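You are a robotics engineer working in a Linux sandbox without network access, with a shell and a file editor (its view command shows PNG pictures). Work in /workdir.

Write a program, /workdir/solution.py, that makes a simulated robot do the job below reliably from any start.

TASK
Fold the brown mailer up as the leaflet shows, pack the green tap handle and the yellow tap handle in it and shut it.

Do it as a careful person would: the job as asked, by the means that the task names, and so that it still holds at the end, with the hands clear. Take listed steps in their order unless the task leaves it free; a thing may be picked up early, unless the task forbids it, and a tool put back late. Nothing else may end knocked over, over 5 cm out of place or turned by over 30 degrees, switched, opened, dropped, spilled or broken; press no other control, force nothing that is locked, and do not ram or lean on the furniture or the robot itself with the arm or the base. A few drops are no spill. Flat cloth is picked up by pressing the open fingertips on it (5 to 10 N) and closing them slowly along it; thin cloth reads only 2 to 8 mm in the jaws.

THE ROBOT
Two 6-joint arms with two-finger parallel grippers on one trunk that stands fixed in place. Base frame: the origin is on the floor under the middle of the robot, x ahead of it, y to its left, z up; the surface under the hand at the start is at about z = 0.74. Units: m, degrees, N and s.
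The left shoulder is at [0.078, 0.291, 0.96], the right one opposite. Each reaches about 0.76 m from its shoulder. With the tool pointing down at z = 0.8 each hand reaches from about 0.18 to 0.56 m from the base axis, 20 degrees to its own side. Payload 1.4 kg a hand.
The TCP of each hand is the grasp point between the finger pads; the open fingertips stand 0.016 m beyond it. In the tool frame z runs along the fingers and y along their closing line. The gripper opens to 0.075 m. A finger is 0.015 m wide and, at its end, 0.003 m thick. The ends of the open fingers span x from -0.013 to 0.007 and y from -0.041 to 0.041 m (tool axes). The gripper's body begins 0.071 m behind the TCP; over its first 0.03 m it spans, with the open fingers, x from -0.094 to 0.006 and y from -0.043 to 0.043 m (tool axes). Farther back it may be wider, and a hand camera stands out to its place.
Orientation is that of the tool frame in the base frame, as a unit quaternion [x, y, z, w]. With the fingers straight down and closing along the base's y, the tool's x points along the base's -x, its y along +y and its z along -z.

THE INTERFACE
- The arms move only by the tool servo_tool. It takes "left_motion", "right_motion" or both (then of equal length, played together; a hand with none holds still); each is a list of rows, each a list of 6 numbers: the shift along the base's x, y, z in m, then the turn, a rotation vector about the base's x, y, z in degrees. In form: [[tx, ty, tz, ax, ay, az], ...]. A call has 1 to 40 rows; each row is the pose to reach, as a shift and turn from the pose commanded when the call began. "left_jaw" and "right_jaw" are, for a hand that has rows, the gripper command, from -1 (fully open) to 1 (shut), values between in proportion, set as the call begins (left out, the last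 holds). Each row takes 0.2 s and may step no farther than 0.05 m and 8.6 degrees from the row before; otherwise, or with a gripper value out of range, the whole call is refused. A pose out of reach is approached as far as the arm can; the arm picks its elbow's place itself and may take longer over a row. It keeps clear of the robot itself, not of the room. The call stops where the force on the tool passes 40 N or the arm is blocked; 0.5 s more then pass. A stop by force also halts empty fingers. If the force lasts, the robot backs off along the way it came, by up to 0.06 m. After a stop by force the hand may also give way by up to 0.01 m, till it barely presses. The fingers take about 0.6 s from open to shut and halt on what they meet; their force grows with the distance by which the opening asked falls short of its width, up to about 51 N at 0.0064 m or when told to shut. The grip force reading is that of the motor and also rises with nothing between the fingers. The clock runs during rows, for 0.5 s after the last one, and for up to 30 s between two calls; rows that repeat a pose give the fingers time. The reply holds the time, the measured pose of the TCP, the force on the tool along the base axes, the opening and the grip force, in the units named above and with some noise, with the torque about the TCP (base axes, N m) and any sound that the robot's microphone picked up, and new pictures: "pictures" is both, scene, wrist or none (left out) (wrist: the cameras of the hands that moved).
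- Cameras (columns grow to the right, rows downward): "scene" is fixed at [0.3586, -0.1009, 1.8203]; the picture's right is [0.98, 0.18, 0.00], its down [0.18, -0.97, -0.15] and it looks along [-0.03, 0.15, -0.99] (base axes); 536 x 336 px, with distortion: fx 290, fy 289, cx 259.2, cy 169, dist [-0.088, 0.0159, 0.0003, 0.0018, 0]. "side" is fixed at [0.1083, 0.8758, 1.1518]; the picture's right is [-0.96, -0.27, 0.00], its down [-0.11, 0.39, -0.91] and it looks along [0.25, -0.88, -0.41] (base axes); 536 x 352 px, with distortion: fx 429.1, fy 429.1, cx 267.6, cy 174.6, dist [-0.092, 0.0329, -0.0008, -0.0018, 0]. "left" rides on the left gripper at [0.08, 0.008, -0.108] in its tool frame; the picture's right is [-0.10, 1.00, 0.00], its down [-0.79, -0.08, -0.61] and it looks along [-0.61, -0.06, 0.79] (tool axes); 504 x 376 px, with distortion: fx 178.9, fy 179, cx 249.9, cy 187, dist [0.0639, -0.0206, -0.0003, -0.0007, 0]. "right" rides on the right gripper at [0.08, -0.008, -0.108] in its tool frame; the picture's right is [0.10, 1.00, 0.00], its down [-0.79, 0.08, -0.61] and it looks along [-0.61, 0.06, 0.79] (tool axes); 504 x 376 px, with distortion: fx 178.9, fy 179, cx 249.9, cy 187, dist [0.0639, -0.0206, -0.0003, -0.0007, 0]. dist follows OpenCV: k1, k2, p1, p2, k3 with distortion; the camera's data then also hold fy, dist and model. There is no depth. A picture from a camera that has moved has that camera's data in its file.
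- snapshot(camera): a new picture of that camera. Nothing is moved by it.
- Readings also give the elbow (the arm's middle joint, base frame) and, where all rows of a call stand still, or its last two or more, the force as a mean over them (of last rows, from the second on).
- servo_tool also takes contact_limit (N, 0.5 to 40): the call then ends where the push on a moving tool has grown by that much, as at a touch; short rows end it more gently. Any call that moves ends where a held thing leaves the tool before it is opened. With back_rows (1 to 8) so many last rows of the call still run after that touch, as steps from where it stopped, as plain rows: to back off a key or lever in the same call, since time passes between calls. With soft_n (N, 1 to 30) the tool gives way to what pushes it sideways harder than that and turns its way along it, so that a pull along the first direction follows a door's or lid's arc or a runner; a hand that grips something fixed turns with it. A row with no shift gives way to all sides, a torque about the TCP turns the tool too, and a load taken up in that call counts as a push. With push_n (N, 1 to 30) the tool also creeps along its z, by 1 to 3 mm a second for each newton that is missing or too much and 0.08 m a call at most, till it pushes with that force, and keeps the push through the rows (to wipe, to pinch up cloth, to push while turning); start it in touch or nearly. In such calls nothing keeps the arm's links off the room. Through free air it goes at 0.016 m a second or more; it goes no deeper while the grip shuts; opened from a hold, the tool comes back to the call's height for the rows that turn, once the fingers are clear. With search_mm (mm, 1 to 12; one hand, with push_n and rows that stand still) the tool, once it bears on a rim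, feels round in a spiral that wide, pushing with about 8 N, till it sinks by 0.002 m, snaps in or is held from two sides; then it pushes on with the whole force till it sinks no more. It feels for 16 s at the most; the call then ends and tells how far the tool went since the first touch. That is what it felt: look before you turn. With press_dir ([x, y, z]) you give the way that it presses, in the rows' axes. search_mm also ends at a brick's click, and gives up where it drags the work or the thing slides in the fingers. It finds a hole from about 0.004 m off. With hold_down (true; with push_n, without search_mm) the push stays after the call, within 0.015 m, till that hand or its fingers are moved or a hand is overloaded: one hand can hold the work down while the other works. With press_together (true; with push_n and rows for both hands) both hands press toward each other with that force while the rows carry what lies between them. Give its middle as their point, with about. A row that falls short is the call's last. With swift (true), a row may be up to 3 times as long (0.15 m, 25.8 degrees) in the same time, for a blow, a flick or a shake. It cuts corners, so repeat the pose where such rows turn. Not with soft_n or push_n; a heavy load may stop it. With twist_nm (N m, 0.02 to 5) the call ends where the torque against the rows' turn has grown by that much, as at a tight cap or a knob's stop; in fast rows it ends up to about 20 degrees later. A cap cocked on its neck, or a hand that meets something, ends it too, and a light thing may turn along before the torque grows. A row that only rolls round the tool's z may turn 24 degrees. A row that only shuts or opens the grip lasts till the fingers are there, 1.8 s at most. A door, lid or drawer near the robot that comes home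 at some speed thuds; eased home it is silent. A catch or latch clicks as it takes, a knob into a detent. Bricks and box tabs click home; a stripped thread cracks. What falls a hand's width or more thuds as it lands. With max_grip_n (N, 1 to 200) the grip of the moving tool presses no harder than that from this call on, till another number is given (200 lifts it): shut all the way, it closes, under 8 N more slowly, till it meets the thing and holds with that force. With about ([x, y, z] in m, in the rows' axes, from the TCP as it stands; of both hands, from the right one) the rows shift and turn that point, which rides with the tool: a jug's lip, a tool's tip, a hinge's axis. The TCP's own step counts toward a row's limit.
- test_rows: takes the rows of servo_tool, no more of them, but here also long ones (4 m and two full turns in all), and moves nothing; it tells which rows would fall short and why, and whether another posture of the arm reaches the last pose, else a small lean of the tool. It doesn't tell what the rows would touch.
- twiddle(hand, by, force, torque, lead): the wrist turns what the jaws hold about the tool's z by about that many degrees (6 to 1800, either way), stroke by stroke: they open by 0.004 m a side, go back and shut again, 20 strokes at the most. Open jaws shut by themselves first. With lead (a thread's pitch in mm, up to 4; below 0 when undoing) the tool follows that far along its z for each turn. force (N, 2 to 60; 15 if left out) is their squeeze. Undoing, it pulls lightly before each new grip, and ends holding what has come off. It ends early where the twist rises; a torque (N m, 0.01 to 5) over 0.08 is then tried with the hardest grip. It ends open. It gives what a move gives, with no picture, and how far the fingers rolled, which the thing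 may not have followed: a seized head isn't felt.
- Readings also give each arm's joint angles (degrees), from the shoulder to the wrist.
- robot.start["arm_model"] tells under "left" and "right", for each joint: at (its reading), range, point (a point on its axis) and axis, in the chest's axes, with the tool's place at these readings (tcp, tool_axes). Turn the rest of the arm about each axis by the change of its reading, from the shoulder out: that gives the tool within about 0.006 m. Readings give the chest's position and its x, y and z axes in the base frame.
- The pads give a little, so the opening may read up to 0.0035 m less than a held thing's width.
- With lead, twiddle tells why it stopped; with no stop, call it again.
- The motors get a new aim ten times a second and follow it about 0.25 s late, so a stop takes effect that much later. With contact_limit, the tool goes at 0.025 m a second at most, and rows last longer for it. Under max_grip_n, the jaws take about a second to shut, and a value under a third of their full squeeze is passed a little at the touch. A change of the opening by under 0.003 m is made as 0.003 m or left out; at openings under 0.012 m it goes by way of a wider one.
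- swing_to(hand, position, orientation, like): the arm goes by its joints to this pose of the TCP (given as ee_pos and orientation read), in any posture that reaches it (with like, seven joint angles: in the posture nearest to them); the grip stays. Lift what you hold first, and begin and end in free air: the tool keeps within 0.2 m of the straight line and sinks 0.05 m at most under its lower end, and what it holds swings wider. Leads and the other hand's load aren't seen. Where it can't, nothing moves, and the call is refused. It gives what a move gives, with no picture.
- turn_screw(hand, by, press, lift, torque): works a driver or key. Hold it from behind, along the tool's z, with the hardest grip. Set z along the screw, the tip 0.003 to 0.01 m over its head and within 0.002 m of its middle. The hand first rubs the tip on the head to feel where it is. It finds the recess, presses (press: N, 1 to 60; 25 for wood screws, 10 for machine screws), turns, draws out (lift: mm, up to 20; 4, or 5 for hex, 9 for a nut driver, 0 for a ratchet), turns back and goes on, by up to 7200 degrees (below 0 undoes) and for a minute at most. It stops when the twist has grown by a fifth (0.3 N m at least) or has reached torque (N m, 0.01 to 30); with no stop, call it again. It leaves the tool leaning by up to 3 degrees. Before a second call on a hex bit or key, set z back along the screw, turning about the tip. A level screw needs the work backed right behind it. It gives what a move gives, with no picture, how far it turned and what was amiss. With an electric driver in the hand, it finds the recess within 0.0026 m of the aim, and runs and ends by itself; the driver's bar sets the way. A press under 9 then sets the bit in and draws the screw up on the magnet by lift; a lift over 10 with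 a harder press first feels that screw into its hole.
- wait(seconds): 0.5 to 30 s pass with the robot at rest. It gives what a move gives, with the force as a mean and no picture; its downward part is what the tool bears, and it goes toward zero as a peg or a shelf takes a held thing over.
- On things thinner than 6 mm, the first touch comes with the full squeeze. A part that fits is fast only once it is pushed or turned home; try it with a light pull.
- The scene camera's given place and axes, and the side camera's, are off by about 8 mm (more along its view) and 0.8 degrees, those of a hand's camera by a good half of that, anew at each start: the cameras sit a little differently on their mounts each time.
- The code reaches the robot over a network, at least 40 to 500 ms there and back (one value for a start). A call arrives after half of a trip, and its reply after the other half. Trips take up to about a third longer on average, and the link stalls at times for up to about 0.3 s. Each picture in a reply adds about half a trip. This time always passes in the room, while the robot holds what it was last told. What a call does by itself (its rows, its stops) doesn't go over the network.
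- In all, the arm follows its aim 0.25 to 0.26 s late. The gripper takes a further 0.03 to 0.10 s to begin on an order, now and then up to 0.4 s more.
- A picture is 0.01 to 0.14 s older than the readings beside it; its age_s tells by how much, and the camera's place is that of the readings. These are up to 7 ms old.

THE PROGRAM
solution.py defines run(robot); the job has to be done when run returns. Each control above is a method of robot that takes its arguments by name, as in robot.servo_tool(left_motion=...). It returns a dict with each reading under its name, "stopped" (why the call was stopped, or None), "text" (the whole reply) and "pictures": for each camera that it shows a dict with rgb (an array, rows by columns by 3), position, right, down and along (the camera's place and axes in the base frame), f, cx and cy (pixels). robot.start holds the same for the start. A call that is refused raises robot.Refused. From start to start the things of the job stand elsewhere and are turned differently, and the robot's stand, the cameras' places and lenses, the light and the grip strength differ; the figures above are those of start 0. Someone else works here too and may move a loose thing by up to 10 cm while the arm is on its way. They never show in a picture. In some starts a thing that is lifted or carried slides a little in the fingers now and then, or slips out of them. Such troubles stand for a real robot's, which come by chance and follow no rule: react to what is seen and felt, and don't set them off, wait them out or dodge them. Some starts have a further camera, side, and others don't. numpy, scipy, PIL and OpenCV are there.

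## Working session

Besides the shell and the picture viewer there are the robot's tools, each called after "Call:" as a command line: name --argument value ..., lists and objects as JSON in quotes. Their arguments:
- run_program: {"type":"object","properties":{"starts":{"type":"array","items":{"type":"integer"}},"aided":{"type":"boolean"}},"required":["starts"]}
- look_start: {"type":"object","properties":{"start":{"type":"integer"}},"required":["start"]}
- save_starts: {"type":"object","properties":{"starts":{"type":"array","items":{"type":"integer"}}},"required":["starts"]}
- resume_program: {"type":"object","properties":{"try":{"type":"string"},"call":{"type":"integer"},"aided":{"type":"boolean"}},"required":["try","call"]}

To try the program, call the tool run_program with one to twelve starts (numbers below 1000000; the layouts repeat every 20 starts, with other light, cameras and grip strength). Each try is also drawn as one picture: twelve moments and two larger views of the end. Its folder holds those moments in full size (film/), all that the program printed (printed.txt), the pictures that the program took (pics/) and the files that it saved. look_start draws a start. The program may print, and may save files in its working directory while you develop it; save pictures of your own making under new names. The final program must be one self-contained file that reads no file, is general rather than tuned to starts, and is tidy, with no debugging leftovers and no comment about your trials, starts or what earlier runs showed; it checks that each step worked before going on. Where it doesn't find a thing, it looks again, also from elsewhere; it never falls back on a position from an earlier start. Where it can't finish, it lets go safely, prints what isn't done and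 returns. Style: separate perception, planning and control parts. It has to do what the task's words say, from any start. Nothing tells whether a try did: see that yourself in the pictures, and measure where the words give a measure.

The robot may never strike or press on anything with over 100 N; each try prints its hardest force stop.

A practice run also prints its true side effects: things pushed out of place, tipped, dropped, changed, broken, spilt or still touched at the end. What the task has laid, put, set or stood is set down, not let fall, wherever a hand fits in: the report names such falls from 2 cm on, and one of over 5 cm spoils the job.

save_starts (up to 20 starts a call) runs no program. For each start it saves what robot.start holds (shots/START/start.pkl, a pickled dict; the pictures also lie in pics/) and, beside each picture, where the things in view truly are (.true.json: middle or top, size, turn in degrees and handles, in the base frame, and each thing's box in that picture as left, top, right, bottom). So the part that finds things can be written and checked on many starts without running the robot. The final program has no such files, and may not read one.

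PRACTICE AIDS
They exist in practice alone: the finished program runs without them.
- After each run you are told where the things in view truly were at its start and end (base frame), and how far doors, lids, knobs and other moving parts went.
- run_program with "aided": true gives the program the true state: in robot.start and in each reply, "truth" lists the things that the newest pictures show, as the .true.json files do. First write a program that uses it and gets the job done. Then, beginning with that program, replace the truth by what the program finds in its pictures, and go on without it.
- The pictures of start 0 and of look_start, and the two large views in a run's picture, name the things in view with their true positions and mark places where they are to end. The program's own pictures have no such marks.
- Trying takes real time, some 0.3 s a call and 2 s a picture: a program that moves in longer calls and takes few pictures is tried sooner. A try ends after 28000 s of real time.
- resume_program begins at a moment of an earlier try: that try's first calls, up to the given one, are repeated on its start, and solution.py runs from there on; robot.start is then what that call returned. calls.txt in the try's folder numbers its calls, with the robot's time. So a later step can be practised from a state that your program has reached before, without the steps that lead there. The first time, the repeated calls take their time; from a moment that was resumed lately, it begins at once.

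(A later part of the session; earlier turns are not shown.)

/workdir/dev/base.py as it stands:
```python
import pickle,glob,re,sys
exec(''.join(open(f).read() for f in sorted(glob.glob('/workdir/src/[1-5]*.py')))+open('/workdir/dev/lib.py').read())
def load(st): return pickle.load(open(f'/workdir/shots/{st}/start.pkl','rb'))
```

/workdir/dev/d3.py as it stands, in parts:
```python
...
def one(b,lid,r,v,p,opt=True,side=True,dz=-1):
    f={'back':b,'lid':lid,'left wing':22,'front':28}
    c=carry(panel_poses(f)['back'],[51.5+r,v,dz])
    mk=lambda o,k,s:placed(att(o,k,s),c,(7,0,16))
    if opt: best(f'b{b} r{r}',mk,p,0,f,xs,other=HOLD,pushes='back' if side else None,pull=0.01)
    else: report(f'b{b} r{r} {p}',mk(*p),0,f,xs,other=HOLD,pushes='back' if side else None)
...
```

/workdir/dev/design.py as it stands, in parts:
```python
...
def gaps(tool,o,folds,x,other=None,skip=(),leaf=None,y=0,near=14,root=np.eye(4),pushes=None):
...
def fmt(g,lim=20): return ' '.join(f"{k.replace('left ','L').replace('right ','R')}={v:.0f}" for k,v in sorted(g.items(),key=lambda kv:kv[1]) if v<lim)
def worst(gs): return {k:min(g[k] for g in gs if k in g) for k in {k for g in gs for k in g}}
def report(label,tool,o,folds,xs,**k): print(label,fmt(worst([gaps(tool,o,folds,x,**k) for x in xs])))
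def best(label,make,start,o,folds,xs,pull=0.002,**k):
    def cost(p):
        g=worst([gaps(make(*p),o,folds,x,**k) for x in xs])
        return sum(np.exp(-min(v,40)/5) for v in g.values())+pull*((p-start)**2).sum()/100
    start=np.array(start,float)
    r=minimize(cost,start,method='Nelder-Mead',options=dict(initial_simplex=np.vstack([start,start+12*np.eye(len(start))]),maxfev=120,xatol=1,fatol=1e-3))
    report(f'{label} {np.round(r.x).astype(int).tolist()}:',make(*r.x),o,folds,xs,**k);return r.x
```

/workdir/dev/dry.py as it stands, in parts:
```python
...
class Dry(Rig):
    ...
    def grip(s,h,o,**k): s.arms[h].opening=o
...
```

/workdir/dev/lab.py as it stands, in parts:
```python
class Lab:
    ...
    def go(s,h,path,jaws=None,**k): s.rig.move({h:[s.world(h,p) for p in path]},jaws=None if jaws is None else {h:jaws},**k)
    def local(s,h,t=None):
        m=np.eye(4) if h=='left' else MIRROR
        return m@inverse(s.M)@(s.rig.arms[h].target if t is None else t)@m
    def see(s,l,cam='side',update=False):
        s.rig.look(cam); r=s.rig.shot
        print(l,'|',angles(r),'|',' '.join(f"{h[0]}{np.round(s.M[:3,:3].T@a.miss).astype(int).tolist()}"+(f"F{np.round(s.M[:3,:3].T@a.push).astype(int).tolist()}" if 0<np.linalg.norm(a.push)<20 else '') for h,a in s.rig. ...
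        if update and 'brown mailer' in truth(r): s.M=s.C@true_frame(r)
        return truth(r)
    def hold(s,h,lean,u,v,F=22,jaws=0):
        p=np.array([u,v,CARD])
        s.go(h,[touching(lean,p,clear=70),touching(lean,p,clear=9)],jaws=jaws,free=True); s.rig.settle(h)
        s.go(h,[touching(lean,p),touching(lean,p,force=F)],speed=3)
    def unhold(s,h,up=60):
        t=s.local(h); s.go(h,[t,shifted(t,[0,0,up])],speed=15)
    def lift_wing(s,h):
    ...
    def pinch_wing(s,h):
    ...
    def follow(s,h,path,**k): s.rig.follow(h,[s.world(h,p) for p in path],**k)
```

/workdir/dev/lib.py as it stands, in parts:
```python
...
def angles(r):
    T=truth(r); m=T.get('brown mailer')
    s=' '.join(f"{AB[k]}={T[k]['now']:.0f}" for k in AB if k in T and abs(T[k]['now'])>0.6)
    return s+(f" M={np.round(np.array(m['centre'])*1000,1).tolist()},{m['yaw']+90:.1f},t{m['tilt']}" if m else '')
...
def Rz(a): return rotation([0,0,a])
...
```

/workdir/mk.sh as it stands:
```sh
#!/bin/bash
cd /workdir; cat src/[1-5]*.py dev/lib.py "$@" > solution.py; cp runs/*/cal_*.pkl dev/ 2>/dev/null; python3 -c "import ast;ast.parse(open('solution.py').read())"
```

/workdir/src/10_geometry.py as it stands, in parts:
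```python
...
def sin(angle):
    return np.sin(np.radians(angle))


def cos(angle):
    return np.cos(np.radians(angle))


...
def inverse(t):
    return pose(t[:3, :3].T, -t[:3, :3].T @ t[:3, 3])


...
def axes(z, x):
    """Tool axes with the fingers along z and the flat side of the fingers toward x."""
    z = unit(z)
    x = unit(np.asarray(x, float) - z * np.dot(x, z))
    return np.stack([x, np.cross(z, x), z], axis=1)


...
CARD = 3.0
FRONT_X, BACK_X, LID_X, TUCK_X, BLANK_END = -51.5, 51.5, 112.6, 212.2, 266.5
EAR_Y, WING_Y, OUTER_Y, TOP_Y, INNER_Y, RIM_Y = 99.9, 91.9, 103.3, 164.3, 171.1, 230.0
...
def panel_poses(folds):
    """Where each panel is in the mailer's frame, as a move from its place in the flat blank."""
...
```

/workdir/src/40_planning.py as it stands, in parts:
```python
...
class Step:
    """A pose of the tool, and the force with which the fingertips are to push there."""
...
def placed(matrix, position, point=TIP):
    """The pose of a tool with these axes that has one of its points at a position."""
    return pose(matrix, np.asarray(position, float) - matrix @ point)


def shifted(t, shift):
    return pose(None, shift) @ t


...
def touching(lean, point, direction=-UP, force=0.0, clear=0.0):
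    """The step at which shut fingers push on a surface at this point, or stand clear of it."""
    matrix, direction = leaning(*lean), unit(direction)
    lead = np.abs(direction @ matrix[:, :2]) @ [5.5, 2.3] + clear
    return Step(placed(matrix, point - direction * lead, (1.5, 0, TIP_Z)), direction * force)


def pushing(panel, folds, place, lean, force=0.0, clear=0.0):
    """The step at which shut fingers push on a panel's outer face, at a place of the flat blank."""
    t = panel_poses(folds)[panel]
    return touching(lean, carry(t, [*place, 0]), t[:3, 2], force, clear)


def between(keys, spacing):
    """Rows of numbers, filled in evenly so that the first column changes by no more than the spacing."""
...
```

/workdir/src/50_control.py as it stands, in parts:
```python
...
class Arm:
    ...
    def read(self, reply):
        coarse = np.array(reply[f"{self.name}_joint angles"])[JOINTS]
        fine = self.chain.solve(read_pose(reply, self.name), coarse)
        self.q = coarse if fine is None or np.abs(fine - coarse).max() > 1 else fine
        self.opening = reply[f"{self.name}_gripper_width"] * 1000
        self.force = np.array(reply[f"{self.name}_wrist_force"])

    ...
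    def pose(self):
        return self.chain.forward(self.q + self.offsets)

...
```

View /workdir/v/a.png

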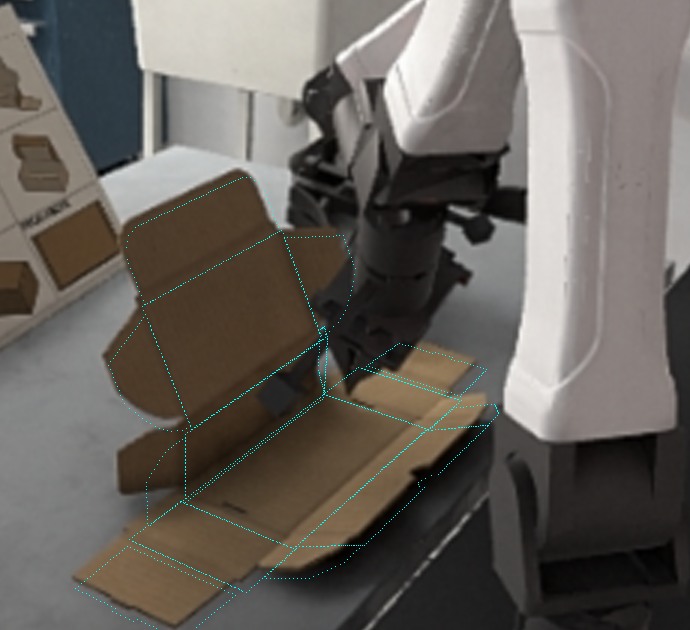

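```bash
cd /workdir/dev; cat > d4.py <<'E'
from design import *
xs=(420,445);kw=dict(leaf=580)
F0={'back':82,'lid':-30,'left wing':25}
for lean,u,v in (((25,-5,90),24,20),((20,-8,90),26,20),((30,-8,90),24,30)):
    HP=touching(lean,np.array([u,v,3])).pose
    print(lean,u,v,fmt(worst([gaps(HP,0,{**F0,'front':a},430,**kw) for a in (90,110,125,150)])))
HOLD=(touching((25,-5,90),np.array([24,20,3])).pose,0)
def one(a,r,v,p,opt=True,side=True,clear=0):
    f={**F0,'front':a}
    mk=lambda *l:pushing('front',f,(FRONT_X-r,v),l,0,clear).pose
    if opt: best(f'a{a} r{r}',mk,p,0,f,xs,other=HOLD,pushes='front' if side else None,pull=0.01,**kw)
    else: report(f'a{a} r{r} {p}',mk(*p),0,f,xs,other=HOLD,pushes='front' if side else None,**kw)
for v in (60,):
  for a,p in ((30,(10,-45,90)),(30,(25,-38,70)),(60,(15,-40,80)),(90,(20,-25,80)),(120,(20,-15,80)),(150,(20,-10,80))):
    one(a,50,v,p,False,a>50,10 if a<50 else 0); one(a,50,v,p,True,a>50,10 if a<50 else 0)
print('ears')
F1={**F0,'front':82}
HOLD=(touching((35,0,90),np.array([0,60,3])).pose,0)
for name,u,sx,psis in (('left back ear',BACK_X+45,1,(20,30)),('left front ear',FRONT_X-45,-1,(0,15))):
  for psi in psis:
    z=np.array([-sx*cos(psi),-sin(psi),0]);flat=placed(axes(z,[0,sx,0]),[u,EAR_Y+24,1.5],(1.5,0,16))
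    for e in (10,50,90,125,160):
        f={**F1,name:e};report(f'{name} psi{psi} e{e}',panel_poses(f)[name]@flat,3 if e>10 else 30,f,xs,other=HOLD,skip=(name,),**kw)
E
time python3 d4.py
```

```text
(25, -5, 90) 24 20 lid=5 front=9 back=12 floor=13
(20, -8, 90) 26 20 front=8 lid=10 floor=14 back=16
(30, -8, 90) 24 30 front=3 lid=8 back=11 floor=13 Lwing=20
a30 r50 (10, -45, 90) trunk=-16 front=4
a30 r50 [22, -34, 83]: front=1 trunk=15
a30 r50 (25, -38, 70) front=1 trunk=5
a30 r50 [20, -35, 72]: front=0 trunk=20
a60 r50 (15, -40, 80) side=1 front=3
a60 r50 [3, -41, 90]: front=4 side=6 trunk=18
a90 r50 (20, -25, 80) front=5 side=9
a90 r50 [13, -49, 77]: front=10 side=15
a120 r50 (20, -15, 80) arm=3 front=8 side=14
a120 r50 [21, -39, 85]: front=12 side=18
a150 r50 (20, -10, 80) arm=2 front=12 side=18
a150 r50 [30, -16, 91]: arm=5 front=12 side=18
ears
left back ear psi20 e10 lid=-1 Lwing=-1 tuck=-0 back=18
left back ear psi20 e50 Lwing=-1 lid=0 tuck=4 back=11
left back ear psi20 e90 Lwing=-1 lid=2 tuck=8 back=11
left back ear psi20 e125 tuck=-1 lid=-1 Lwing=-1 back=6
left back ear psi20 e160 joint=-2 Lwing=-1 lid=-1 back=1 arm=2 tuck=7
left back ear psi30 e10 Lwing=-1 lid=4 tuck=6
left back ear psi30 e50 Lwing=-0 back=15 lid=17
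left back ear psi30 e90 Lwing=7 lid=15 back=15
left back ear psi30 e125 lid=9 tuck=10 back=10 Lwing=10 arm=19
left back ear psi30 e160 joint=-50 arm=1 lid=1 back=1 Lwing=6 tuck=7
left front ear psi0 e10 joint=14
left front ear psi0 e50 front=17
left front ear psi0 e90 front=17
left front ear psi0 e125 front=10
left front ear psi0 e160 front=-1 arm=7
left front ear psi15 e10 
left front ear psi15 e50 Lwing=14
left front ear psi15 e90 Lwing=-0 lid=18
left front ear psi15 e125 arm=7 front=13 joint=18
left front ear psi15 e160 arm=-15 front=0
real	0m6.677s
user	0m6.503s
sys	0m0.281s
```

```bash
cd /workdir/dev; cat > d4.py <<'E'
from design import *
xs=(430,);kw=dict(leaf=580)
F1={'back':82,'lid':-30,'left wing':25,'front':82}
HOLD=(touching((35,0,90),np.array([0,55,3])).pose,0)
for name,u,L in (('left back ear',BACK_X+22,((-5,(45,15,70)),(45,(40,5,60)),(90,(35,-15,30)),(125,(25,-30,40)),(160,(20,-25,80)))),
                 ('left front ear',FRONT_X-22,((-5,(35,-20,90)),(45,(40,-15,90)),(90,(40,0,110)),(125,(30,15,100)),(160,(20,15,90))))):
    for e,p in L:
        f={**F1,name:e}
        best(f'{name} e{e}',lambda *l:pushing(name,f,(u,EAR_Y+36),l).pose,p,0,f,xs,other=HOLD,pushes=name,pull=0.01,**kw)
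E
time python3 d4.py
```

```text
left back ear e-5 [44, 12, 82]: Lwing=-1 Lback ear=-0 side=2 leaf=10
left back ear e45 [62, 1, 35]: Lback ear=8 side=13 Lwing=15 table=17
left back ear e90 [61, -20, 5]: Lback ear=12 side=18 Lwing=18
left back ear e125 [38, -43, 1]: Lback ear=9 side=15 table=18
left back ear e160 [31, -30, 98]: Lback ear=9 side=15 back=17 front=20
left front ear e-5 [32, -37, 82]: Lfront ear=4 side=10 joint=16
left front ear e45 [54, -27, 123]: Lfront ear=10 side=16
left front ear e90 [60, -10, 130]: Lfront ear=6 side=12 joint=16 table=17 front=18 Linner=20
left front ear e125 [51, 13, 78]: Lfront ear=6 side=12 Lwing=15
left front ear e160 [32, 24, 81]: Lfront ear=8 side=14 front=16 Lwing=18
real	0m6.117s
user	0m5.986s
sys	0m0.256s
```

```bash
cd /workdir; cat >> dev/lab.py <<'E'
    def stageB(L,h,o):
        L.hold(o,(40,0,90),160,15,jaws=75)
        L.lift_wing(h); G=L.pinch_wing(h); L.see(None,update=True)
        L.unhold(o); L.hold(o,(35,0,90),-84,10)
        G=L.local(h)
        def front(a): return Step(inverse(panel_poses({'front':a})['front'])@G,np.array([-sin(a),0,cos(a)])*1.5*min(a/15,1))
        L.go(h,[front(a) for a in range(5,71,5)],speed=12); L.see('front70')
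        L.go(h,[Step(front(a).pose) for a in range(65,29,-5)],speed=12)
        L.unhold(o)
        L.go(h,[Step(front(a).pose) for a in range(25,-1,-5)],speed=12); L.see(None,update=True)
        L.hold(o,(38,-8,90),-34,15,25); L.see(None,update=True); G=L.local(h)
        def back(a): return Step(panel_poses({'back':a})['back']@G,np.array([-sin(a),0,cos(a)])*2.2*min(a/15,1))
        L.go(h,[back(a) for a in range(5,71,5)],speed=8)
        L.go(h,[Step(back(a).pose) for a in range(65,31,-5)],speed=8); L.rig.grip(h,40)
        t=L.local(h); L.go(h,[t@pose(None,[0,0,-55])],speed=15); L.see('released',update=True)
        def P(b,r,v,out,bk,sp,F,clear=0): return pushing('back',{'back':b},(BACK_X+r,v),(out,bk,sp),F,clear)
        L.go(h,[P(22,178,175,62,-10,10,0,10),P(22,178,72,66,-10,10,0,10)],jaws=0,speed=15)
        L.go(h,[P(*k) for k in between([(22,178,72,66,-10,10,0,10),(40,178,72,66,-10,10,.3,8),(70,178,72,62,0,12,1.4,4),(104,178,74,46,20,28,1.4,0)],5)],speed=12)
        L.go(h,[P(104,r,np.interp(r,[57,178],[84,74]),42,26,33,250/r) for r in (150,120,95,75,57)],speed=8); L.see('slid')
        K=[(104,57,84,42,26,33,4.5),(116,57,84,38,26,35,7),(146,56,84,27,26,35,9)]
        L.follow(h,[P(*k) for k in between(K,4)]); L.see('b146')
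        L.go(h,[P(*k) for k in between([(146,54,84,27,26,35,5),(125,52,84,54,24,30,2),(100,52,84,72,12,20,0)],4)],speed=6); L.see('r100')
        t=L.local(h); L.go(h,[shifted(t,[15,10,0]),shifted(t,[25,110,10])],speed=10); L.see('out',update=True)
    def front(L,h,o,top=146):
        L.hold(o,(25,-5,90),24,20,25); L.see('held',update=True)
        def P(a,r,v,out,bk,sp,F,clear=0): return pushing('front',{'front':a},(FRONT_X-r,v),(out,bk,sp),F,clear)
        a0=P(28,70,62,22,-34,80,0,14)
        L.go(h,[shifted(a0.pose,[0,150,140]),shifted(a0.pose,[0,30,70]),a0],jaws=0,free=True); L.see('before')
        L.follow(h,[P(*k) for k in between([(28,52,62,22,-34,80,0,12),(60,50,62,18,-38,82,3.5,3),(90,50,62,22,-34,82,5,0)],5)]); L.see('f90')
        L.follow(h,[P(*k) for k in between([(90,50,62,22,-34,82,5,0),(top,50,66,32,-20,88,5.5,0)],5)]); L.see('ftop')
        L.go(h,[P(*k) for k in between([(top,50,66,32,-20,88,2,0),(110,50,66,28,-28,85,1,0),(68,50,66,22,-34,82,0,0)],5)],speed=8)
        t=L.local(h); L.go(h,[shifted(t,[0,10,50])],speed=15); L.see('done',update=True)
    def ear(L,h,wall,angle,top=170):
        name='left %s ear'%wall; u=BACK_X+22 if wall=='back' else FRONT_X-22
        K={'back':[(-25,42,5,85,0),(0,42,5,85,.5),(45,45,-5,75,1.6),(90,45,-18,70,1.7),(125,35,-30,80,1.7),(top,28,-28,95,2)],
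           'front':[(-25,35,-25,85,0),(0,35,-25,85,.5),(45,42,-15,100,1.6),(90,42,0,100,1.7),(125,38,15,88,1.7),(top,30,22,82,2)]}[wall]
        def P(e,out,bk,sp,F): return pushing(name,{wall:angle,name:e},(u,EAR_Y+35),(out,bk,sp),F)
        a0=P(*K[0]).pose
        L.go(h,[shifted(a0,[0,70,70]),shifted(a0,[0,30,10]),a0],jaws=0,free=True,speed=20)
        L.go(h,[P(*k) for k in between(K[:4],8)],speed=6); L.see(wall+' ear 90')
        L.go(h,[P(*k) for k in between(K[3:],8)],speed=6); L.see(wall+' ear top')
        L.go(h,[P(*k[:4],0) for k in between(K[:1:-1],8)],speed=8)
        t=L.local(h); L.go(h,[shifted(t,[0,60,60])],speed=15); L.see(wall+' ear done')
E
python3 - <<'E'
s=open('/workdir/dev/lab.py').read()
s=s.replace("        print(l,'|',angles(r)","        if l: print(l,'|',angles(r)")
open('/workdir/dev/lab.py','w').write(s)
E
cat > dev/e18.py <<'E'
def run(robot):
    L=Lab(robot); h,o='right','left'
    L.stageB(h,o)
    t=L.local(o); F=np.array([0,0,-9.]); L.go(o,[Step(t,F)])
    L.go(o,[Step(shifted(t,[5,0,0]),F+[4,0,0]),Step(shifted(t,[60,0,0]),F+[4,0,0]),Step(shifted(t,[60,0,0]),F)],speed=5); L.see('dragged')
    L.unhold(o); T=L.see('free',update=True)
    if hasattr(L.rig,'dry'): L.M=shifted(L.M,[60,0,0])
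    L.front(h,o); L.unhold(o); L.hold(o,(35,0,90),0,55); T=L.see('held',update=True)
    for w in ('front','back'): L.ear(h,w,82)
E
cd dev; python3 dry.py 3 lab.py e18.py 2>&1| grep -v '|'; cd ..; ./mk.sh dev/lab.py dev/e18.py
```

```text
pinch 0
line [3, 63, 11] ['right'] arms 99 trunk 158 low 74 joint 5
line [8, 72, 11] ['right'] arms 155 trunk -34 low 45 joint 17
line [8, 73, 44] ['right'] arms 156 trunk -38 low 42 joint 30
line [8, 73, 44] ['right'] arms 151 trunk -38 low 38 joint 31
line [8, 73, 44] ['right'] arms 148 trunk -36 low 41 joint 32
line [8, 73, 44] ['right'] arms 144 trunk -33 low 46 joint 32
line [8, 73, 44] ['right'] arms 141 trunk -29 low 50 joint 33
line [8, 73, 44] ['right'] arms 137 trunk -25 low 55 joint 34
line [8, 73, 44] ['right'] arms 133 trunk -21 low 59 joint 35
line [8, 73, 44] ['right'] arms 129 trunk -18 low 62 joint 36
line [8, 73, 44] ['right'] arms 125 trunk -14 low 66 joint 37
line [8, 73, 44] ['right'] arms 117 trunk -7 low 70 joint 37
line [8, 73, 44] ['right'] arms 110 trunk 5 low 75 joint 37
line [8, 75, 11] ['right'] arms 38 trunk 1 low 65 joint 32
```

Call:
run_program --starts '[3]' --aided true

```text
start 3: the program crashed; ended at 161 s after 59 calls; force stops 1, the hardest at 40 N; side effects: handle box is still touched; handle box back is still touched; handle box lid is still touched; picture: runs/038_start3/film.png
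truly, at the start (base frame, m): brown mailer middle [0.368, 0.042, 0.741], turned -90.0 degrees; green tap handle middle [0.475, 0.423, 0.749], turned -91.0 degrees; brown mailer inside top [0.372, 0.042, 0.743], turned -90.0 degrees; yellow tap handle middle [0.566, -0.192, 0.749], turned -173.0 degrees; brown mailer left wall top middle [0.368, 0.21, 0.741], turned to -0.0 degrees (shut 90.0, open 0.0); brown mailer left outer wall middle [0.368, 0.176, 0.741], turned to -0.0 degrees (shut 90.0, open 0.0); brown mailer left inner wall middle [0.368, 0.243, 0.741], turned to -0.0 degrees (shut 90.0, open 0.0); brown mailer left front ear middle [0.287, 0.165, 0.741], turned to -0.0 degrees (shut 90.0, open 0.0); brown mailer left back ear middle [0.449, 0.165, 0.741], turned to 0.0 degrees (shut 90.0, open 0.0); brown mailer front wall middle [0.286, 0.042, 0.741], turned to 0.0 degrees (shut 90.0, open 0.0); brown mailer back wall middle [0.45, 0.042, 0.741], turned to -0.0 degrees (shut 90.0, open 0.0); brown mailer left lid wing middle [0.53, 0.157, 0.741], turned to 0.0 degrees (shut 90.0, open 0.0); brown mailer lid middle [0.531, 0.043, 0.741], turned to -0.0 degrees (shut 90.0, open 0.0); brown mailer right front ear middle [0.288, -0.08, 0.741], turned to -0.0 degrees (shut 90.0, open 0.0); brown mailer right outer wall middle [0.368, -0.092, 0.741], turned to -0.0 degrees (shut 90.0, open 0.0); brown mailer right inner wall middle [0.368, -0.158, 0.741], turned to -0.0 degrees (shut 90.0, open 0.0)
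truly, at the end (base frame, m): brown mailer middle [0.349, 0.037, 0.742], turned -104.0 degrees; green tap handle middle [0.475, 0.423, 0.749], turned -91.0 degrees; brown mailer inside top [0.353, 0.036, 0.743], turned -104.0 degrees; yellow tap handle middle [0.566, -0.192, 0.749], turned -173.0 degrees; brown mailer right back ear middle [0.375, -0.096, 0.771], turned to 0.0 degrees (shut 90.0, open 0.0); brown mailer front wall middle [0.273, 0.056, 0.756], turned to 28.5 degrees (shut 90.0, open 0.0); brown mailer right lid wing middle [0.385, -0.087, 0.853], turned to 27.6 degrees (shut 90.0, open 0.0); brown mailer back wall middle [0.405, 0.023, 0.772], turned to 77.0 degrees (shut 90.0, open 0.0); brown mailer lid middle [0.422, 0.019, 0.851], turned to 0.0 degrees (shut 90.0, open 0.0); brown mailer right outer wall middle [0.317, -0.093, 0.742], turned to 0.1 degrees (shut 90.0, open 0.0); brown mailer left front ear middle [0.304, 0.174, 0.755], turned to 0.3 degrees (shut 90.0, open 0.0); brown mailer left outer wall middle [0.381, 0.167, 0.742], turned to 0.2 degrees (shut 90.0, open 0.0); brown mailer right wall top middle [0.308, -0.126, 0.742], turned to -0.0 degrees (shut 90.0, open 0.0); brown mailer left back ear middle [0.434, 0.142, 0.771], turned to 0.4 degrees (shut 90.0, open 0.0); brown mailer left wall top middle [0.389, 0.2, 0.742], turned to -0.1 degrees (shut 90.0, open 0.0); brown mailer right inner wall middle [0.3, -0.158, 0.742], turned to -0.0 degrees (shut 90.0, open 0.0)
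truly, parts that move: brown mailer left wall top turns from 90 (shut) to 0 (open) degrees: -0 at the start, -0.1 to -0 on the way, -0.1 at the end; brown mailer left outer wall turns from 90 (shut) to 0 (open) degrees: -0 at the start, -0 to 1.6 on the way, 0.2 at the end; brown mailer left inner wall turns from 90 (shut) to 0 (open) degrees: -0 at the start, -0 to -0 on the way, -0 at the end; brown mailer left front ear turns from 90 (shut) to 0 (open) degrees: -0 at the start, -0 to 0.3 on the way, 0.3 at the end; brown mailer left back ear turns from 90 (shut) to 0 (open) degrees: 0 at the start, 0 to 0.4 on the way, 0.4 at the end; brown mailer front wall turns from 90 (shut) to 0 (open) degrees: 0 at the start, 0 to 67 on the way, 28.5 at the end; brown mailer back wall turns from 90 (shut) to 0 (open) degrees: -0 at the start, -0 to 103.6 on the way, 77 at the end; brown mailer left lid wing turns from 90 (shut) to 0 (open) degrees: 0 at the start, 0 to 0.4 on the way, 0.4 at the end
wing | Rw=27 M=[368.0, 42.0, 742.0],0.0,t0 | l[3, -3, 6] r[0, 2, 1]
pinch 2.0
front70 | B=5 F=67 lid=-2 Lo=2 Ro=1 Rw=40 M=[338.0, 43.0, 789.0],0.0,t67 | l[4, -5, 4] r[-1, 2, -1]F[-1, 0, 1]
released | B=28 F=28 Lo=1 Ro=1 Rw=28 M=[369.0, 45.0, 741.0],0.0,t0 | l[7, -4, 9] r[0, 0, 2]
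slid | B=97 F=28 lid=-1 Lo=1 Rw=28 M=[369.0, 44.0, 741.0],-1.0,t0 | l[7, -3, 8] r[-3, -3, 7]F[-4, 0, -1]
[]
Traceback (most recent call last):
  File "solution.py", line 907, in run
    L.stageB(h,o)
    ~~~~~~~~^^^^^
  File "solution.py", line 882, in stageB
    L.follow(h,[P(*k) for k in between(K,4)]); L.see('b146')
    ~~~~~~~~^^^^^^^^^^^^^^^^^^^^^^^^^^^^^^^^^
  File "solution.py", line 861, in follow
    def follow(s,h,path,**k): s.rig.follow(h,[s.world(h,p) for p in path],**k)
                              ~~~~~~~~~~~~^^^^^^^^^^^^^^^^^^^^^^^^^^^^^^^^^^^^
  File "solution.py", line 736, in follow
    self.move({hand: [Step(step.pose, step.push + extra) for step in steps[first:first + rows]]})
    ~~~~~~~~~^^^^^^^^^^^^^^^^^^^^^^^^^^^^^^^^^^^^^^^^^^^^^^^^^^^^^^^^^^^^^^^^^^^^^^^^^^^^^^^^^^^^
  File "solution.py", line 700, in move
    self.play(aims, options)
    ~~~~~~~~~^^^^^^^^^^^^^^^
  File "solution.py", line 729, in play
    raise Trouble(f"a move ended early: {reply['stopped'] or 'out of reach'}")
<run_path>.Trouble: a move ended early: stopped in row 3 (left hand): the force on the tool passed its limit at 40 N (the readings are from after the stop); the commanded pose is now the measured one
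```

```bash
cd /workdir; python3 - <<'E'
s=open('/workdir/dev/lab.py').read()
s=s.replace("L.hold(o,(38,-8,90),-34,15,25)","L.hold(o,(30,-20,90),-32,-10,22)")
s=s.replace("(104,178,74,46,20,28,1.4,0)","(110,178,74,42,22,32,1.4,0)").replace("P(104,r,np.interp(r,[57,178],[84,74]),42,26,33,250/r)","P(110,r,np.interp(r,[57,178],[84,74]),40,26,33,250/r)")
s=s.replace("K=[(104,57,84,42,26,33,4.5),(116,57,84,38,26,35,7),(146,56,84,27,26,35,9)]","K=[(110,57,84,40,26,33,4.5),(120,57,84,37,26,35,7),(148,56,84,32,30,35,8)]")
s=s.replace("""L.see('b146')
        L.go(h,[P(*k) for k in between([(146,54,84,27,26,35,5),(125,52,84,54,24,30,2)""","""L.see('b146')
        L.go(o,[touching((30,2,90),np.array([-32,-10,CARD]),force=20)],spin=3); L.see('lid bent')
        L.go(o,[touching((30,-12,90),np.array([-32,-10,CARD]),force=20)],spin=3); L.see('lid free')
        L.go(h,[P(*k) for k in between([(146,54,84,34,30,35,5),(125,52,84,56,24,30,2)""")
s=s.replace("24,20,25)","24,10,22)")
open('/workdir/dev/lab.py','w').write(s)
E
cat > dev/e19.py <<'E'
def run(robot):
    L=Lab(robot); o='left'
    for lean,jaws,F,ff in (((0,0,0),75,10,4),((0,0,0),0,10,4),((0,0,90),75,10,0),((35,0,90),0,10,4),((0,0,0),40,20,8)):
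        L.hold(o,lean,0,0,F,jaws); t=L.local(o); P=np.array([0,0,-F])
        d=np.array([-1,0,0]) if L.M[0,3]>350 else np.array([1,0,0])
        L.see('before')
        L.go(o,[Step(shifted(t,3*d),P+ff*d),Step(shifted(t,40*d),P+ff*d)],speed=5); L.see('dragged')
        L.go(o,[Step(shifted(t,40*d),P)]); L.unhold(o); L.see(None,update=True)
    L.hold(o,(0,0,0),0,0,10,75); t=L.local(o); P=np.array([0,0,-10])
    L.go(o,[Step(pose(Rz(20))@t,P)],spin=2); L.see('turned'); L.unhold(o)
E
./mk.sh dev/lab.py dev/e19.py
```

```text
(no output)
```

Call:
run_program --starts '[3]' --aided true

```text
start 3: the program crashed; ended at 111 s after 52 calls; force stops 1, the hardest at 40 N; side effects: handle box is still touched; picture: runs/039_start3/film.png
truly, at the start (base frame, m): brown mailer middle [0.368, 0.042, 0.741], turned -90.0 degrees; green tap handle middle [0.475, 0.423, 0.749], turned -91.0 degrees; brown mailer inside top [0.372, 0.042, 0.743], turned -90.0 degrees; yellow tap handle middle [0.566, -0.192, 0.749], turned -173.0 degrees; brown mailer left wall top middle [0.368, 0.21, 0.741], turned to -0.0 degrees (shut 90.0, open 0.0); brown mailer left outer wall middle [0.368, 0.176, 0.741], turned to -0.0 degrees (shut 90.0, open 0.0); brown mailer left inner wall middle [0.368, 0.243, 0.741], turned to -0.0 degrees (shut 90.0, open 0.0); brown mailer left front ear middle [0.287, 0.165, 0.741], turned to -0.0 degrees (shut 90.0, open 0.0); brown mailer left back ear middle [0.449, 0.165, 0.741], turned to 0.0 degrees (shut 90.0, open 0.0); brown mailer front wall middle [0.286, 0.042, 0.741], turned to 0.0 degrees (shut 90.0, open 0.0); brown mailer back wall middle [0.45, 0.042, 0.741], turned to -0.0 degrees (shut 90.0, open 0.0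); brown mailer left lid wing middle [0.53, 0.157, 0.741], turned to 0.0 degrees (shut 90.0, open 0.0); brown mailer lid middle [0.531, 0.043, 0.741], turned to -0.0 degrees (shut 90.0, open 0.0); brown mailer right front ear middle [0.288, -0.08, 0.741], turned to -0.0 degrees (shut 90.0, open 0.0); brown mailer right outer wall middle [0.368, -0.092, 0.741], turned to -0.0 degrees (shut 90.0, open 0.0); brown mailer right inner wall middle [0.368, -0.158, 0.741], turned to -0.0 degrees (shut 90.0, open 0.0)
truly, at the end (base frame, m): brown mailer middle [0.359, 0.037, 0.741], turned -91.0 degrees; green tap handle middle [0.475, 0.423, 0.749], turned -91.0 degrees; brown mailer inside top [0.363, 0.037, 0.743], turned -91.0 degrees; yellow tap handle middle [0.566, -0.192, 0.749], turned -173.0 degrees; brown mailer back wall middle [0.441, 0.036, 0.742], turned to 0.0 degrees (shut 90.0, open 0.0); brown mailer front wall middle [0.277, 0.038, 0.742], turned to 0.1 degrees (shut 90.0, open 0.0); brown mailer left outer wall middle [0.36, 0.171, 0.742], turned to 0.2 degrees (shut 90.0, open 0.0); brown mailer right outer wall middle [0.357, -0.097, 0.742], turned to 0.2 degrees (shut 90.0, open 0.0); brown mailer left back ear middle [0.441, 0.159, 0.742], turned to 0.3 degrees (shut 90.0, open 0.0); brown mailer left front ear middle [0.28, 0.16, 0.742], turned to 0.0 degrees (shut 90.0, open 0.0); brown mailer right back ear middle [0.438, -0.086, 0.742], turned to 0.2 degrees (shut 90.0, open 0.0); brown mailer right front ear middle [0.277, -0.085, 0.742], turned to 0.0 degrees (shut 90.0, open 0.0); brown mailer lid middle [0.521, 0.035, 0.742], turned to -0.0 degrees (shut 90.0, open 0.0); brown mailer left wall top middle [0.361, 0.205, 0.742], turned to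 0.0 degrees (shut 90.0, open 0.0); brown mailer right wall top middle [0.357, -0.131, 0.742], turned to 0.0 degrees (shut 90.0, open 0.0); brown mailer right inner wall middle [0.357, -0.164, 0.742], turned to 0.0 degrees (shut 90.0, open 0.0)
truly, parts that move: brown mailer left wall top turns from 90 (shut) to 0 (open) degrees: -0 at the start, -0 to -0 on the way, 0 at the end; brown mailer left outer wall turns from 90 (shut) to 0 (open) degrees: -0 at the start, -0 to 0.2 on the way, 0.2 at the end; brown mailer left inner wall turns from 90 (shut) to 0 (open) degrees: -0 at the start, -0 to -0 on the way, 0 at the end; brown mailer left front ear turns from 90 (shut) to 0 (open) degrees: -0 at the start, -0 to -0 on the way, 0 at the end; brown mailer left back ear turns from 90 (shut) to 0 (open) degrees: 0 at the start, 0 to 0.3 on the way, 0.3 at the end; brown mailer front wall turns from 90 (shut) to 0 (open) degrees: 0 at the start, 0 to 0.1 on the way, 0.1 at the end; brown mailer back wall turns from 90 (shut) to 0 (open) degrees: -0 at the start, -0 to -0 on the way, 0 at the end; brown mailer left lid wing turns from 90 (shut) to 0 (open) degrees: 0 at the start, 0 to 0 on the way, 0 at the end
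before |  M=[368.0, 42.0, 741.0],0.0,t0 | l[0, -1, 1]F[0, 0, -10] r[0, 0, -1]
dragged |  M=[346.0, 42.0, 741.0],0.0,t0 | l[-11, 0, 1]F[-4, 0, -10] r[0, 0, -1]
before |  M=[345.0, 42.0, 741.0],0.0,t0 | l[0, -1, 1]F[0, 0, -10] r[0, 0, -1]
dragged |  M=[362.0, 44.0, 741.0],0.0,t0 | l[16, -4, 1]F[4, 0, -10] r[-1, 0, -1]
before |  M=[362.0, 44.0, 741.0],0.0,t0 | l[0, 0, 1]F[0, 0, -10] r[-1, 0, -1]
dragged |  M=[346.0, 42.0, 741.0],0.0,t0 | l[-20, 3, -2]F[0, 0, -10] r[-1, 0, -1]
before |  M=[345.0, 42.0, 741.0],0.0,t0 | l[3, -3, 2]F[0, 0, -10] r[-1, 0, -2]
dragged |  M=[362.0, 38.0, 741.0],0.0,t0 | l[17, -1, 2]F[4, 0, -10] r[-1, 0, -2]
before |  M=[365.0, 38.0, 741.0],0.0,t0 | l[1, -1, 3]F[0, 0, -20] r[-1, 0, -2]
[]
Traceback (most recent call last):
  File "solution.py", line 913, in run
    L.go(o,[Step(shifted(t,3*d),P+ff*d),Step(shifted(t,40*d),P+ff*d)],speed=5); L.see('dragged')
    ~~~~^^^^^^^^^^^^^^^^^^^^^^^^^^^^^^^^^^^^^^^^^^^^^^^^^^^^^^^^^^^^^^^^^^^^^^
  File "solution.py", line 828, in go
    def go(s,h,path,jaws=None,**k): s.rig.move({h:[s.world(h,p) for p in path]},jaws=None if jaws is None else {h:jaws},**k)
                                    ~~~~~~~~~~^^^^^^^^^^^^^^^^^^^^^^^^^^^^^^^^^^^^^^^^^^^^^^^^^^^^^^^^^^^^^^^^^^^^^^^^^^^^^^
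  File "solution.py", line 700, in move
    self.play(aims, options)
    ~~~~~~~~~^^^^^^^^^^^^^^^
  File "solution.py", line 729, in play
    raise Trouble(f"a move ended early: {reply['stopped'] or 'out of reach'}")
<run_path>.Trouble: a move ended early: stopped in row 11 (left hand): the force on the tool passed its limit at 40 N (the readings are from after the stop); the commanded pose is now the measured one
```

```bash
cd /workdir; python3 - <<'E'
s=open('/workdir/dev/lab.py').read()
s=s.replace("F=22,jaws=0","F=18,jaws=0").replace("-32,-10,22)","-32,-10)").replace("24,10,22)","24,10)").replace("force=20)","force=16)").replace("160,15,jaws=75","160,15,20,jaws=75")
s=s.replace("""if 0<np.linalg.norm(a.push)<20 else '')""","""if 0<np.linalg.norm(a.push)<15 else '')+f"/{np.linalg.norm(a.force):.0f}" """)
open('/workdir/dev/lab.py','w').write(s)
s=open('/workdir/dev/e18.py').read()
s=s.replace("F=np.array([0,0,-9.])","F=np.array([0,0,-6.])").replace("""L.go(o,[Step(shifted(t,[5,0,0]),F+[4,0,0]),Step(shifted(t,[60,0,0]),F+[4,0,0]),Step(shifted(t,[60,0,0]),F)],speed=5)""","""L.follow(o,[Step(shifted(t,[5,0,0]),F+[4,0,0]),Step(shifted(t,[60,0,0]),F+[4,0,0])],speed=5,most=4)""")
open('/workdir/dev/e18.py','w').write(s)
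E
./mk.sh dev/lab.py dev/e18.py
```

```text
(no output)
```

Call:
run_program --starts '[3]' --aided true

```text
start 3: the program ran to its end; ended at 319 s after 133 calls; force stops 0; side effects: handle box is still touched; picture: runs/040_start3/film.png
truly, at the start (base frame, m): brown mailer middle [0.368, 0.042, 0.741], turned -90.0 degrees; green tap handle middle [0.475, 0.423, 0.749], turned -91.0 degrees; brown mailer inside top [0.372, 0.042, 0.743], turned -90.0 degrees; yellow tap handle middle [0.566, -0.192, 0.749], turned -173.0 degrees; brown mailer left wall top middle [0.368, 0.21, 0.741], turned to -0.0 degrees (shut 90.0, open 0.0); brown mailer left outer wall middle [0.368, 0.176, 0.741], turned to -0.0 degrees (shut 90.0, open 0.0); brown mailer left inner wall middle [0.368, 0.243, 0.741], turned to -0.0 degrees (shut 90.0, open 0.0); brown mailer left front ear middle [0.287, 0.165, 0.741], turned to -0.0 degrees (shut 90.0, open 0.0); brown mailer left back ear middle [0.449, 0.165, 0.741], turned to 0.0 degrees (shut 90.0, open 0.0); brown mailer front wall middle [0.286, 0.042, 0.741], turned to 0.0 degrees (shut 90.0, open 0.0); brown mailer back wall middle [0.45, 0.042, 0.741], turned to -0.0 degrees (shut 90.0, open 0.0); brown mailer left lid wing middle [0.53, 0.157, 0.741], turned to 0.0 degrees (shut 90.0, open 0.0); brown mailer lid middle [0.531, 0.043, 0.741], turned to -0.0 degrees (shut 90.0, open 0.0); brown mailer right front ear middle [0.288, -0.08, 0.741], turned to -0.0 degrees (shut 90.0, open 0.0); brown mailer right outer wall middle [0.368, -0.092, 0.741], turned to -0.0 degrees (shut 90.0, open 0.0); brown mailer right inner wall middle [0.368, -0.158, 0.741], turned to -0.0 degrees (shut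 90.0, open 0.0)
truly, at the end (base frame, m): brown mailer middle [0.397, 0.042, 0.741], turned -93.0 degrees; green tap handle middle [0.475, 0.423, 0.749], turned -91.0 degrees; brown mailer inside top [0.401, 0.042, 0.743], turned -93.0 degrees; yellow tap handle middle [0.566, -0.192, 0.749], turned -173.0 degrees; brown mailer left outer wall middle [0.404, 0.176, 0.742], turned to 0.1 degrees (shut 90.0, open 0.0); brown mailer left front ear middle [0.343, 0.168, 0.769], turned to -1.1 degrees (shut 90.0, open 0.0); brown mailer left back ear middle [0.47, 0.161, 0.767], turned to -5.9 degrees (shut 90.0, open 0.0); brown mailer front wall middle [0.337, 0.046, 0.77], turned to 73.1 degrees (shut 90.0, open 0.0); brown mailer back wall middle [0.462, 0.039, 0.769], turned to 64.4 degrees (shut 90.0, open 0.0); brown mailer left wall top middle [0.406, 0.21, 0.742], turned to 0.1 degrees (shut 90.0, open 0.0); brown mailer right inner wall middle [0.386, -0.158, 0.742], turned to -0.0 degrees (shut 90.0, open 0.0); brown mailer right wall top middle [0.388, -0.125, 0.742], turned to -0.1 degrees (shut 90.0, open 0.0); brown mailer right back ear middle [0.435, -0.06, 0.777], turned to 88.9 degrees (shut 90.0, open 0.0); brown mailer right lid wing middle [0.511, -0.077, 0.825], turned to 18.6 degrees (shut 90.0, open 0.0); brown mailer right outer wall middle [0.39, -0.091, 0.742], turned to 0.0 degrees (shut 90.0, open 0.0); brown mailer right front ear middle [0.344, -0.073, 0.773], turned to 38.0 degrees (shut 90.0, open 0.0)
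truly, parts that move: brown mailer left wall top turns from 90 (shut) to 0 (open) degrees: -0 at the start, -0 to 0.1 on the way, 0.1 at the end; brown mailer left outer wall turns from 90 (shut) to 0 (open) degrees: -0 at the start, -0 to 1.1 on the way, 0.1 at the end; brown mailer left inner wall turns from 90 (shut) to 0 (open) degrees: -0 at the start, -0 to -0 on the way, 0 at the end; brown mailer left front ear turns from 90 (shut) to 0 (open) degrees: -0 at the start, -6.2 to 0.3 on the way, -1.1 at the end; brown mailer left back ear turns from 90 (shut) to 0 (open) degrees: 0 at the start, -18 to 0.9 on the way, -5.9 at the end; brown mailer front wall turns from 90 (shut) to 0 (open) degrees: 0 at the start, 0 to 137.8 on the way, 73.1 at the end; brown mailer back wall turns from 90 (shut) to 0 (open) degrees: -0 at the start, -0 to 142.9 on the way, 64.4 at the end; brown mailer left lid wing turns from 90 (shut) to 0 (open) degrees: 0 at the start, 0 to 0.5 on the way, 0.4 at the end
, 3]/21 r[-1, 1, 0]F[-1, 0, 1]/2
released | B=28 F=29 Lbe=1 Lo=1 Rw=26 M=[371.0, 44.0, 741.0],-1.0,t0 | l[2, -3, 4]/21 r[-2, 0, 0]/1
slid | B=111 F=29 lid=2 Lbe=1 Lo=1 Rw=26 M=[372.0, 44.0, 741.0],-1.0,t0 | l[2, -2, 4]/19 r[4, -1, 3]F[-4, 0, -2]/4
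b146 | B=137 F=29 lid=-26 Rbe=-5 Rw=26 M=[372.0, 44.0, 741.0],-1.0,t0 | l[2, -2, 4]/20 r[-4, 1, -4]F[-5, -1, -5]/13
lid bent | B=143 F=29 lid=-71 Lbe=-18 Rbe=-18 Rw=26 M=[375.0, 44.0, 741.0],-3.0,t0 | l[-8, 5, 3]/13 r[2, 2, 0]F[-5, -1, -5]/8
lid free | B=142 F=29 lid=-48 Lbe=-18 Rbe=-18 Rw=26 M=[375.0, 44.0, 741.0],-4.0,t0 | l[-7, 5, 3]/12 r[3, 2, 0]F[-5, -1, -5]/8
r100 | B=95 F=29 lid=-37 Lbe=-6 Rbe=-6 Rw=26 M=[375.0, 44.0, 741.0],-4.0,t0 | l[-7, 5, 3]/12 r[-1, 0, 3]/3
out | B=79 F=29 lid=-37 Lbe=-6 Rbe=-6 Rw=26 M=[375.0, 44.0, 741.0],-4.0,t0 | l[-7, 5, 3]/12 r[-2, 0, -3]/1
dragged | B=75 F=29 lid=-36 Lbe=-6 Rbe=-6 Rw=26 M=[396.0, 43.0, 741.0],-3.0,t0 | l[-1, -1, 1]F[2, 0, -3]/1 r[-1, 0, -3]/2
free | B=75 F=29 lid=-36 Lbe=-6 Rbe=-6 Rw=26 M=[396.0, 43.0, 741.0],-3.0,t0 | l[-2, 2, -4]/2 r[-1, 0, -3]/1
held | B=75 F=29 lid=-36 Lbe=-6 Rbe=-6 Rw=26 M=[396.0, 43.0, 741.0],-3.0,t0 | l[2, -1, 4]/20 r[-1, 0, -3]/1
before | B=75 F=29 lid=-36 Lbe=-6 Rbe=-6 M=[396.0, 43.0, 741.0],-3.0,t0 | l[2, -1, 4]/20 r[0, 3, 2]/2
f90 | B=75 F=87 lid=-36 Lbe=-6 Rbe=-6 M=[396.0, 43.0, 741.0],-3.0,t0 | l[2, -1, 4]/19 r[0, 2, 2]F[6, 2, 0]/3
ftop | B=75 F=138 lid=-36 Lbe=-6 Lfe=-6 Rbe=-6 Rfe=-6 Rw=26 M=[397.0, 43.0, 741.0],-3.0,t0 | l[1, -1, 4]/19 r[5, 0, 0]F[5, 0, -3]/7
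done | B=75 F=79 lid=-36 Lbe=-6 Lfe=-1 Rbe=-6 Rfe=-1 M=[397.0, 43.0, 741.0],-3.0,t0 | l[1, -1, 3]/19 r[-1, -5, -3]/3
held | B=75 F=79 lid=-36 Lbe=-6 Lfe=-1 Rfe=-1 M=[397.0, 43.0, 741.0],-3.0,t0 | l[4, -2, 4]/20 r[0, -3, -2]/2
front ear 90 | B=75 F=78 Lbe=-6 Lfe=-1 Rbe=-6 Rfe=96 Rw=26 M=[397.0, 42.0, 741.0],-3.0,t0 | l[4, -1, 4]/19 r[-4, -4, -4]F[0, 2, 0]/1
front ear top | B=75 F=77 Lbe=-6 Lfe=-1 Rbe=-6 Rfe=52 M=[397.0, 42.0, 741.0],-3.0,t0 | l[4, -1, 4]/18 r[9, 1, 1]F[-2, 0, 0]/1
front ear done | B=75 F=73 Lbe=-6 Lfe=-1 Rfe=38 M=[397.0, 42.0, 741.0],-3.0,t0 | l[4, -1, 4]/19 r[-2, 0, -2]/2
back ear 90 | B=77 F=73 Lbe=-6 Lfe=-1 Rbe=96 Rfe=38 Rw=19 M=[397.0, 42.0, 741.0],-3.0,t0 | l[4, -1, 4]/18 r[2, -4, 1]F[0, 2, 0]/1
back ear top | B=64 F=73 lid=-38 Lbe=-6 Lfe=-1 Rbe=162 Rfe=38 Rw=19 M=[397.0, 42.0, 741.0],-3.0,t0 | l[4, -1, 4]/18 r[-5, -1, -5]F[2, 0, 0]/2
back ear done | B=64 F=73 Lbe=-6 Lfe=-1 Rbe=89 Rfe=38 Rw=19 M=[397.0, 42.0, 741.0],-3.0,t0 | l[4, -1, 4]/18 r[1, 0, 1]/1
```

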